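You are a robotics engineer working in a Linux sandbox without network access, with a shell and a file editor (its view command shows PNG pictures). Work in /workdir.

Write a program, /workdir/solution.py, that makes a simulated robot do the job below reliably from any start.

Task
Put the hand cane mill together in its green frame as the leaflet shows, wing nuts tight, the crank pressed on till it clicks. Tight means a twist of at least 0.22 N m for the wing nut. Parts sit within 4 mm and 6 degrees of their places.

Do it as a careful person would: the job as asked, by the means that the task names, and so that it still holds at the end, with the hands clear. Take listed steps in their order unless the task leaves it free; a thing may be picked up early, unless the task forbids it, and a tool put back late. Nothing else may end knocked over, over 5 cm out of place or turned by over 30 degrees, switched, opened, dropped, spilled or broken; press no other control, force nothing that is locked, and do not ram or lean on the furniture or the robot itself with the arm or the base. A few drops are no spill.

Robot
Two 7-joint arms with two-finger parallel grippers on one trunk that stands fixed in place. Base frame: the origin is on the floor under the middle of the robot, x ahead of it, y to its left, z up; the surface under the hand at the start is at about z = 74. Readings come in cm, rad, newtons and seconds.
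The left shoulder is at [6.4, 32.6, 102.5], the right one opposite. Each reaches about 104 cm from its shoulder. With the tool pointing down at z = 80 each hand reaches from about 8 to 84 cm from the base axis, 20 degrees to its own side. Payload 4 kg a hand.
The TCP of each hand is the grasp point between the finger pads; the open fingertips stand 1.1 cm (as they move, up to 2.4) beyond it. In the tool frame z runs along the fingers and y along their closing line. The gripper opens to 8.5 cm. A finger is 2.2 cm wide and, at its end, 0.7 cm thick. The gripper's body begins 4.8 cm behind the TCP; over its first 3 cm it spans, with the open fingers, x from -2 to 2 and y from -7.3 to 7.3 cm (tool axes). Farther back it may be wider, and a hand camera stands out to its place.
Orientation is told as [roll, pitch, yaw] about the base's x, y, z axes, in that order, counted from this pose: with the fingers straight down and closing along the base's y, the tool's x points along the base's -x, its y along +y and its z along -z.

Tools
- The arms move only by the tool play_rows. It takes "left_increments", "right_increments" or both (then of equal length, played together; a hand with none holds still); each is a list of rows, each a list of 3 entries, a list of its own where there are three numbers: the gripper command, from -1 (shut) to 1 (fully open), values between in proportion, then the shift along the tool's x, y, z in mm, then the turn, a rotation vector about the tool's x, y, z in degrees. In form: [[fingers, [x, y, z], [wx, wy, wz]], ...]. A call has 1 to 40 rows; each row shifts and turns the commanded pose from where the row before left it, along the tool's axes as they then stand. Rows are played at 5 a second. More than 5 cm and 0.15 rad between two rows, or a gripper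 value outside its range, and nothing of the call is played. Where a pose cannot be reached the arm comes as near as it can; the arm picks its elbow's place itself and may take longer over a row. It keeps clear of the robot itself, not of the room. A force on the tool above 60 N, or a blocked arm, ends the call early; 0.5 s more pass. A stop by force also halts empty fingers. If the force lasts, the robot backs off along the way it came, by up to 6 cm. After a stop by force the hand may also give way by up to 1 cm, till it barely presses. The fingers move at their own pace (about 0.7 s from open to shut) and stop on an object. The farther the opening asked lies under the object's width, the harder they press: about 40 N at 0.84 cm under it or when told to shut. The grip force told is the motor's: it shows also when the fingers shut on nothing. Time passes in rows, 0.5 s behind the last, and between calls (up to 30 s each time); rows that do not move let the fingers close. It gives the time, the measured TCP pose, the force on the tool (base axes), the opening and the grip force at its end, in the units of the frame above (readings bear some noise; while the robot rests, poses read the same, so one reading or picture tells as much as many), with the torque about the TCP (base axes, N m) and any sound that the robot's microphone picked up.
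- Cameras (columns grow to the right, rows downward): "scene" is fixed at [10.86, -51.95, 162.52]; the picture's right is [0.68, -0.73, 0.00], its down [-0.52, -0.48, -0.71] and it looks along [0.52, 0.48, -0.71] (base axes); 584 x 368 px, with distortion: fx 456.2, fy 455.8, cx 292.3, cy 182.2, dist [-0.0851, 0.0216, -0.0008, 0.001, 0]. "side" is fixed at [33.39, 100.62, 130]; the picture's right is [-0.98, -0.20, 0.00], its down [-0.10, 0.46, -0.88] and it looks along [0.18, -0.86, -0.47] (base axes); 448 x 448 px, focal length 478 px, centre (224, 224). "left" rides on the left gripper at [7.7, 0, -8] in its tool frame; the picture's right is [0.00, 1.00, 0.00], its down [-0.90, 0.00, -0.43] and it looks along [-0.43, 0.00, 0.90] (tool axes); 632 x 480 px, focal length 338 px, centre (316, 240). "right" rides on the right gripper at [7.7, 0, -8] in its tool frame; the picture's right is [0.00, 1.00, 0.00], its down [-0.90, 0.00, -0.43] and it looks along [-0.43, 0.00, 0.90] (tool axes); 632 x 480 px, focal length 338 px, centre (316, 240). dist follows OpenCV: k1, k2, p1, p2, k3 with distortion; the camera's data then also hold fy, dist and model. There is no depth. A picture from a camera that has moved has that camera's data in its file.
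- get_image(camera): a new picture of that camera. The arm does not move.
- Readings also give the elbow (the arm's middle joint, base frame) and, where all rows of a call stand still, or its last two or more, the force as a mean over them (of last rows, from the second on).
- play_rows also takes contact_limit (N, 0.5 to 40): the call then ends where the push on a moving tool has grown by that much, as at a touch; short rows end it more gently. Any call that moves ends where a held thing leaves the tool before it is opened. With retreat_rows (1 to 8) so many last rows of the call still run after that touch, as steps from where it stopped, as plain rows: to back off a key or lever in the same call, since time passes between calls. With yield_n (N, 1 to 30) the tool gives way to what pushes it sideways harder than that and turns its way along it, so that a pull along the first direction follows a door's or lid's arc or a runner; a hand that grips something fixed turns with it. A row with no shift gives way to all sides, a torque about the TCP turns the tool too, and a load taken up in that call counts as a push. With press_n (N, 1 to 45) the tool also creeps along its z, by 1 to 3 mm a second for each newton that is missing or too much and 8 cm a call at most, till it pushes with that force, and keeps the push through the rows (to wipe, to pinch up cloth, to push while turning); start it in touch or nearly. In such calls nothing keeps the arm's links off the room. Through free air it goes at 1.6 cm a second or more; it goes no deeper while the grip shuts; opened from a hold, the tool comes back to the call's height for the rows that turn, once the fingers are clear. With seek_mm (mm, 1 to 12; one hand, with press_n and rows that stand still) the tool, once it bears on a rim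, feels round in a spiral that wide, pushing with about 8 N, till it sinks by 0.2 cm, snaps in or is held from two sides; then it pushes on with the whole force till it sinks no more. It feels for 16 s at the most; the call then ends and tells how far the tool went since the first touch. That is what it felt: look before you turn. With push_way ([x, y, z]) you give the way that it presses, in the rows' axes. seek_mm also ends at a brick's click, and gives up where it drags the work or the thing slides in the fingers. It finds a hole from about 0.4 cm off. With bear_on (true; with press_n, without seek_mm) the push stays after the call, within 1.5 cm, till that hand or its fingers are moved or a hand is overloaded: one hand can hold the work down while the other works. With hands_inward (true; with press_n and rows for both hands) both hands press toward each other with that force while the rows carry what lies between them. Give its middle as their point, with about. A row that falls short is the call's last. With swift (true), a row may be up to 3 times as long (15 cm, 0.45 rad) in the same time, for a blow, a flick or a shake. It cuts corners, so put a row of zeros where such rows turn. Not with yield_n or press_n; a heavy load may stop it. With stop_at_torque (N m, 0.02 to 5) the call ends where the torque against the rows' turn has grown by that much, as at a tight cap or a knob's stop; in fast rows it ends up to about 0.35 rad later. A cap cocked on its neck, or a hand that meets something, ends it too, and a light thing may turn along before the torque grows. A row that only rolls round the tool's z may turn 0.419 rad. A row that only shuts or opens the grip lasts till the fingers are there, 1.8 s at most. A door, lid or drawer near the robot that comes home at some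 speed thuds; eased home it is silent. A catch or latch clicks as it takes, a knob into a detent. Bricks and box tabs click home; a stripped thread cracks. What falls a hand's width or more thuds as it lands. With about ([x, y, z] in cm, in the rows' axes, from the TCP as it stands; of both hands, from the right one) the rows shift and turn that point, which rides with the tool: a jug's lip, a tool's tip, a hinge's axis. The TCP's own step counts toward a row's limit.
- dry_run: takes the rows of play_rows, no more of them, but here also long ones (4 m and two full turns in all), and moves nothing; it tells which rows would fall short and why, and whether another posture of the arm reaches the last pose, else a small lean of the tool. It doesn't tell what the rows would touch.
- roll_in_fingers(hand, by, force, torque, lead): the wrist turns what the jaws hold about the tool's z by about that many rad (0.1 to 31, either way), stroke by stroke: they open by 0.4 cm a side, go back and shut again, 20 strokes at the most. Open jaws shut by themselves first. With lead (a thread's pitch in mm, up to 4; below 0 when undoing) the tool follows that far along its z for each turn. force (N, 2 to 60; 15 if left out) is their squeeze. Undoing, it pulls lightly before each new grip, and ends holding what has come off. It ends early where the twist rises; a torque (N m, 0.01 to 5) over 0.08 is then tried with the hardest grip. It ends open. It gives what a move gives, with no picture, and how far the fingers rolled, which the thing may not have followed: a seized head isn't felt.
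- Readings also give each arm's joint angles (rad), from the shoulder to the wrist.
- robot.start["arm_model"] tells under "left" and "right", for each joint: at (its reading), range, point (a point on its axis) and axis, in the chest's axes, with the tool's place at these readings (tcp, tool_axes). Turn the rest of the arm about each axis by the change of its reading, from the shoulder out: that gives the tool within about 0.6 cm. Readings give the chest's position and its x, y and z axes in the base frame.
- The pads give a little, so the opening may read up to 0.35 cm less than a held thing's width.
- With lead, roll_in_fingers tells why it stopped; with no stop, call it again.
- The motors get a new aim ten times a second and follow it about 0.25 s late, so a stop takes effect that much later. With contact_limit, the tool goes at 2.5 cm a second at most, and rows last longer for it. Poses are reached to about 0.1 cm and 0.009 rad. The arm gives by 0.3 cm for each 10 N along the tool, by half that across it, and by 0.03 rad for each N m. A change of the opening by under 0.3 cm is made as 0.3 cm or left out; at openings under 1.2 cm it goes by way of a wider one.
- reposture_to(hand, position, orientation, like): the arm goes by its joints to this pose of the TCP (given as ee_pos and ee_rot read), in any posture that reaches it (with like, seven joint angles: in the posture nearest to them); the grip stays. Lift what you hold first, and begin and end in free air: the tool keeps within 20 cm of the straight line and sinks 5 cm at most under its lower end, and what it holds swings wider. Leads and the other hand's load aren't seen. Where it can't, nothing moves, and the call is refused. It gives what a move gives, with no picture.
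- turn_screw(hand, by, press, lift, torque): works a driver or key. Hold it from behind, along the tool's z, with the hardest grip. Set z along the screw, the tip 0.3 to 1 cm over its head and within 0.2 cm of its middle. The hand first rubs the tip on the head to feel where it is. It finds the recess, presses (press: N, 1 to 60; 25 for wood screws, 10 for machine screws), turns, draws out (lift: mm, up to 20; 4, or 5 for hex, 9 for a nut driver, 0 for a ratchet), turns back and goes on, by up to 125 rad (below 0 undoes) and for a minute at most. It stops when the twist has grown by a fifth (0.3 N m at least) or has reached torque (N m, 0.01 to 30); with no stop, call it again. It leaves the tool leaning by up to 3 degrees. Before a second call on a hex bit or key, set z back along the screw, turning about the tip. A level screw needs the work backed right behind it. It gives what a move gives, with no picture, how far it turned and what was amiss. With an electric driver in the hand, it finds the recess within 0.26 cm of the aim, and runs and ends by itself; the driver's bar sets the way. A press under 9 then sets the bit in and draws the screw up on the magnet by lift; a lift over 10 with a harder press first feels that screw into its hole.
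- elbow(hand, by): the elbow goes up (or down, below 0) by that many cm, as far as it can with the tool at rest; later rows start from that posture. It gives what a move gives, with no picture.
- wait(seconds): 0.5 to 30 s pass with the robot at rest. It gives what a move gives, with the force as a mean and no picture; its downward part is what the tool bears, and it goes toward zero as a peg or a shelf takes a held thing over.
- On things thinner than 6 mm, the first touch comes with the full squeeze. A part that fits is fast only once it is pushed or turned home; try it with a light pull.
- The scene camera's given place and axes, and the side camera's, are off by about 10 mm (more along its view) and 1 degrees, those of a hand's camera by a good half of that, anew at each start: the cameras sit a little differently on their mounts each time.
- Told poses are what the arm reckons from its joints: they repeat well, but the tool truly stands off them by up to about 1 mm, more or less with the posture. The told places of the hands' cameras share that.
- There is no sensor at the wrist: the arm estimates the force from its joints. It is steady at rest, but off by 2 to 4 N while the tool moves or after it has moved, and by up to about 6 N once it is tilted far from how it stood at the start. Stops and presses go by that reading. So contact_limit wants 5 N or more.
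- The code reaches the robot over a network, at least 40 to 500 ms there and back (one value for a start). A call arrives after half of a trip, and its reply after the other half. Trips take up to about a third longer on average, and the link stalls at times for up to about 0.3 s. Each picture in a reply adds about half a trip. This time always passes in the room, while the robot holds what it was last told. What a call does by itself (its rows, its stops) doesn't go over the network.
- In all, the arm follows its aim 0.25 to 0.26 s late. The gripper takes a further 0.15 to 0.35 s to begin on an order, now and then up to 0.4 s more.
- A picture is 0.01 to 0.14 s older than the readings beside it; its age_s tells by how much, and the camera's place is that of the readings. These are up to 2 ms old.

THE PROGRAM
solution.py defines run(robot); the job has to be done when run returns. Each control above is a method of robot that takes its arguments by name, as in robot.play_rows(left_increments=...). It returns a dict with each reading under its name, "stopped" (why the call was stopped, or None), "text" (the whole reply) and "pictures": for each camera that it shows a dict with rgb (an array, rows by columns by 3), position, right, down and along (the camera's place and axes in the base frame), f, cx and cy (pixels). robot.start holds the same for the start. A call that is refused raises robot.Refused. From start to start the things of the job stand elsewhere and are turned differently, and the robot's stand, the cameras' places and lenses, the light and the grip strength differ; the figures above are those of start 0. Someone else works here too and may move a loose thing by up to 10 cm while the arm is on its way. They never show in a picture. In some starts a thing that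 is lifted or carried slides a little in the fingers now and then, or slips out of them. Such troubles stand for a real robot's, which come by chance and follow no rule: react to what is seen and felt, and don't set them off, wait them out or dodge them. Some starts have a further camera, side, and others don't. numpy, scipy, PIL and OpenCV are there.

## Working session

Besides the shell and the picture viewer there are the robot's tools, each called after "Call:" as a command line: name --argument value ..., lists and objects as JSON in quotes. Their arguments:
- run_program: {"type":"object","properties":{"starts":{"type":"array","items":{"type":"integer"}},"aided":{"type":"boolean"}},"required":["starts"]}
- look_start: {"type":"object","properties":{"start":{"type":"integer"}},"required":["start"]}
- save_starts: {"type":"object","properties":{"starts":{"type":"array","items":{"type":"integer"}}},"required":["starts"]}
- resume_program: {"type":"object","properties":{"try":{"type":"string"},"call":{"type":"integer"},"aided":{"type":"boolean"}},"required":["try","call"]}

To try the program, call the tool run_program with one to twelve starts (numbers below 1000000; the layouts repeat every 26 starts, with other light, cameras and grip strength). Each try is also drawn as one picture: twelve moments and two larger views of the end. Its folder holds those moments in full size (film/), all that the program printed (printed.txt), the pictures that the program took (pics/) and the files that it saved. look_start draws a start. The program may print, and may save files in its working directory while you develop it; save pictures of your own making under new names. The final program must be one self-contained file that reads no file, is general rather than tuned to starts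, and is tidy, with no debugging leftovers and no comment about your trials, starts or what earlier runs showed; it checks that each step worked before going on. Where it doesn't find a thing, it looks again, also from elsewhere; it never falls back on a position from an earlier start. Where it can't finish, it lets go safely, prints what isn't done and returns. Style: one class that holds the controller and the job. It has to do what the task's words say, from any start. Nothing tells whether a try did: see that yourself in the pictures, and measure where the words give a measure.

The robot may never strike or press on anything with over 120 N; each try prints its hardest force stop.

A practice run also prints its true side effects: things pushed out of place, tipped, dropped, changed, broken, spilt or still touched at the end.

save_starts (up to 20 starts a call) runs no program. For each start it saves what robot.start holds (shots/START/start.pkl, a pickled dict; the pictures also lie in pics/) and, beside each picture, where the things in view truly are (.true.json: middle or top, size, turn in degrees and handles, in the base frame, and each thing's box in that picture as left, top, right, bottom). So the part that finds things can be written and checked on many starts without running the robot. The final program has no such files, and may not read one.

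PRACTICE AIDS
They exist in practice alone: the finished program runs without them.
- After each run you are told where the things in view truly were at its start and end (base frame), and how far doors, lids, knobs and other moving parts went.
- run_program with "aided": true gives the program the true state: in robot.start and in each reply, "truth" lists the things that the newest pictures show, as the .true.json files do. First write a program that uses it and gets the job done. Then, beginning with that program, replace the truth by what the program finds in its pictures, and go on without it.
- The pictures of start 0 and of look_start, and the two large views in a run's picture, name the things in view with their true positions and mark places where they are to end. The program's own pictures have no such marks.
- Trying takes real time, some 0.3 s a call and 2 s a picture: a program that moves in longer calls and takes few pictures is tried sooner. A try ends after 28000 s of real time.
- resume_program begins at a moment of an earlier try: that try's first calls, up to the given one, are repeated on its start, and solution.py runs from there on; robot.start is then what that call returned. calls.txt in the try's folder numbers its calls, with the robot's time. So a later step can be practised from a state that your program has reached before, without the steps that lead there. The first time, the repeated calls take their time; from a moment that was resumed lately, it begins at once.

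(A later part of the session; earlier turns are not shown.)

View /workdir/tmp/a.png

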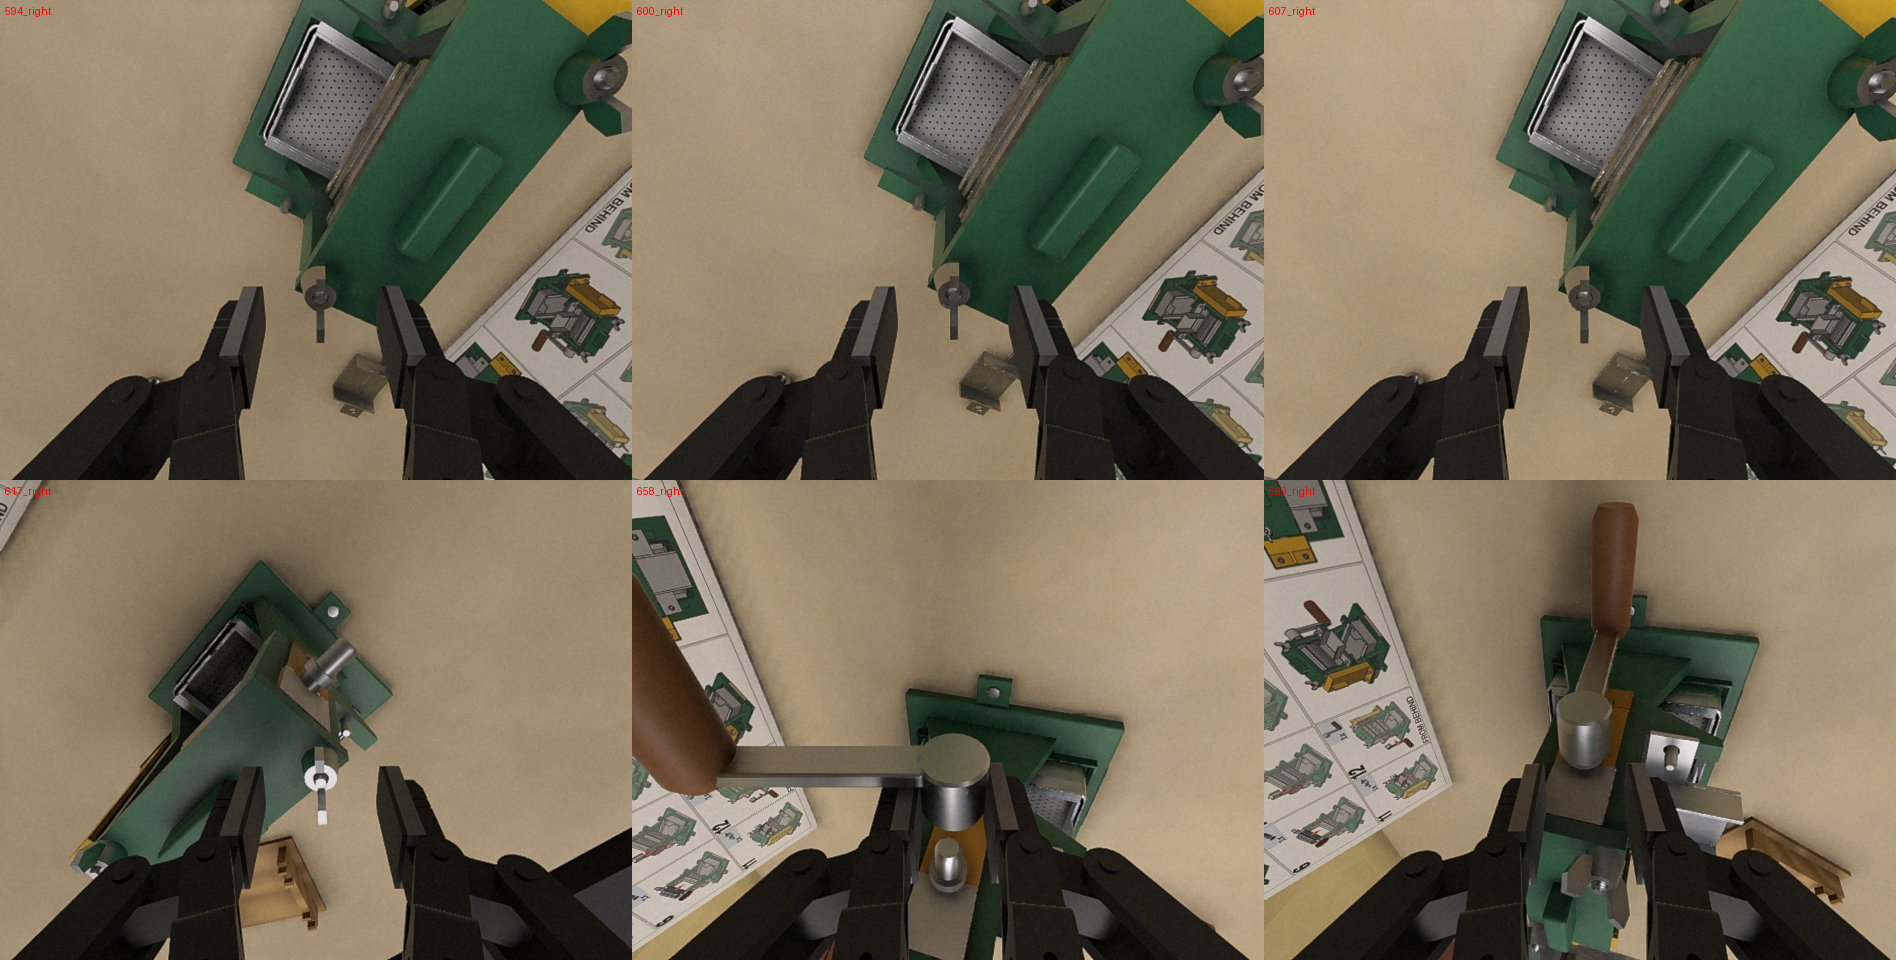

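View /workdir/runs/050_start185/film.png

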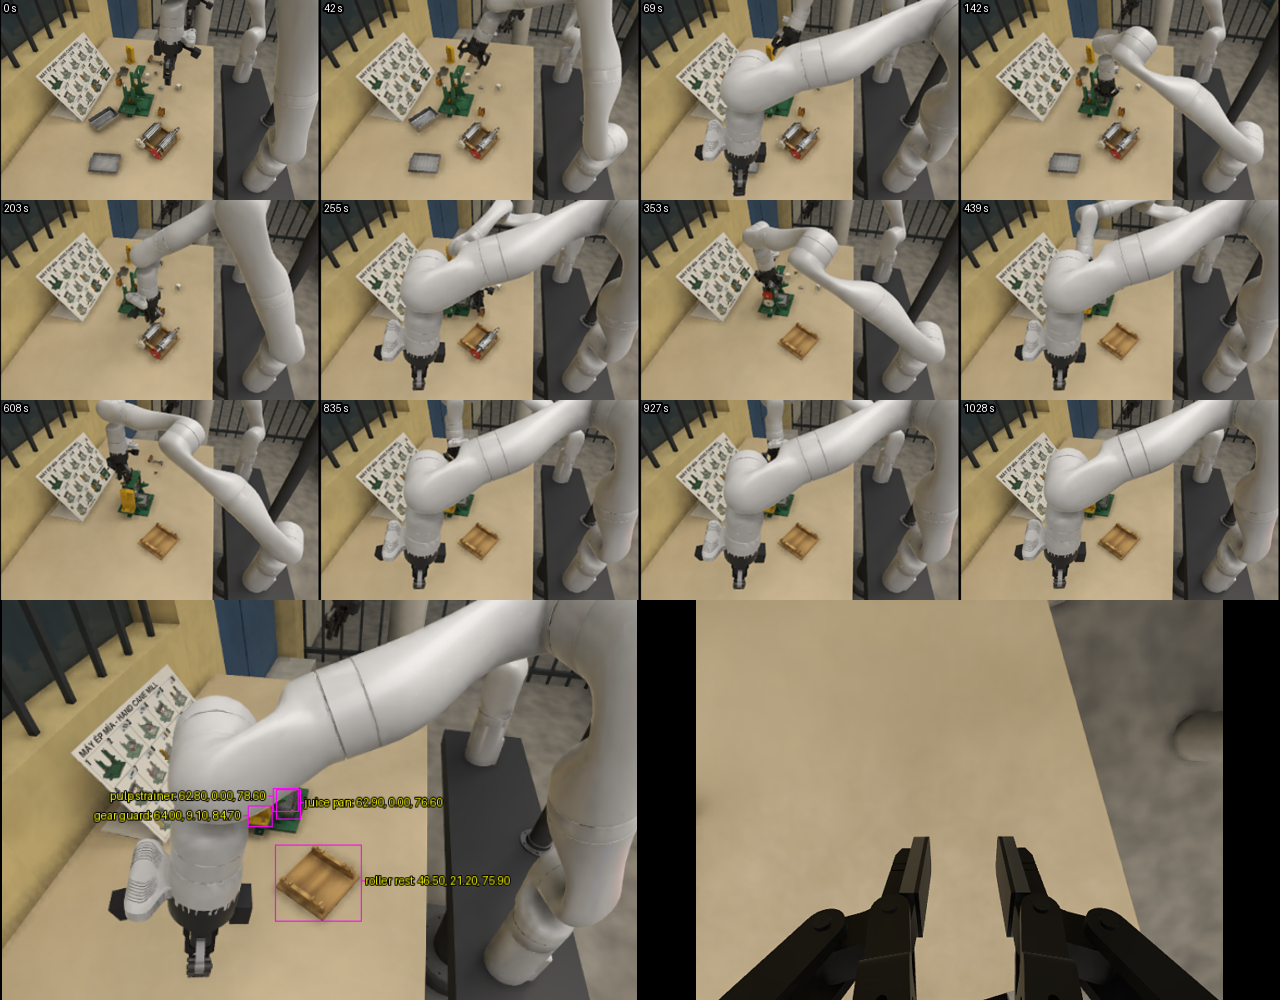

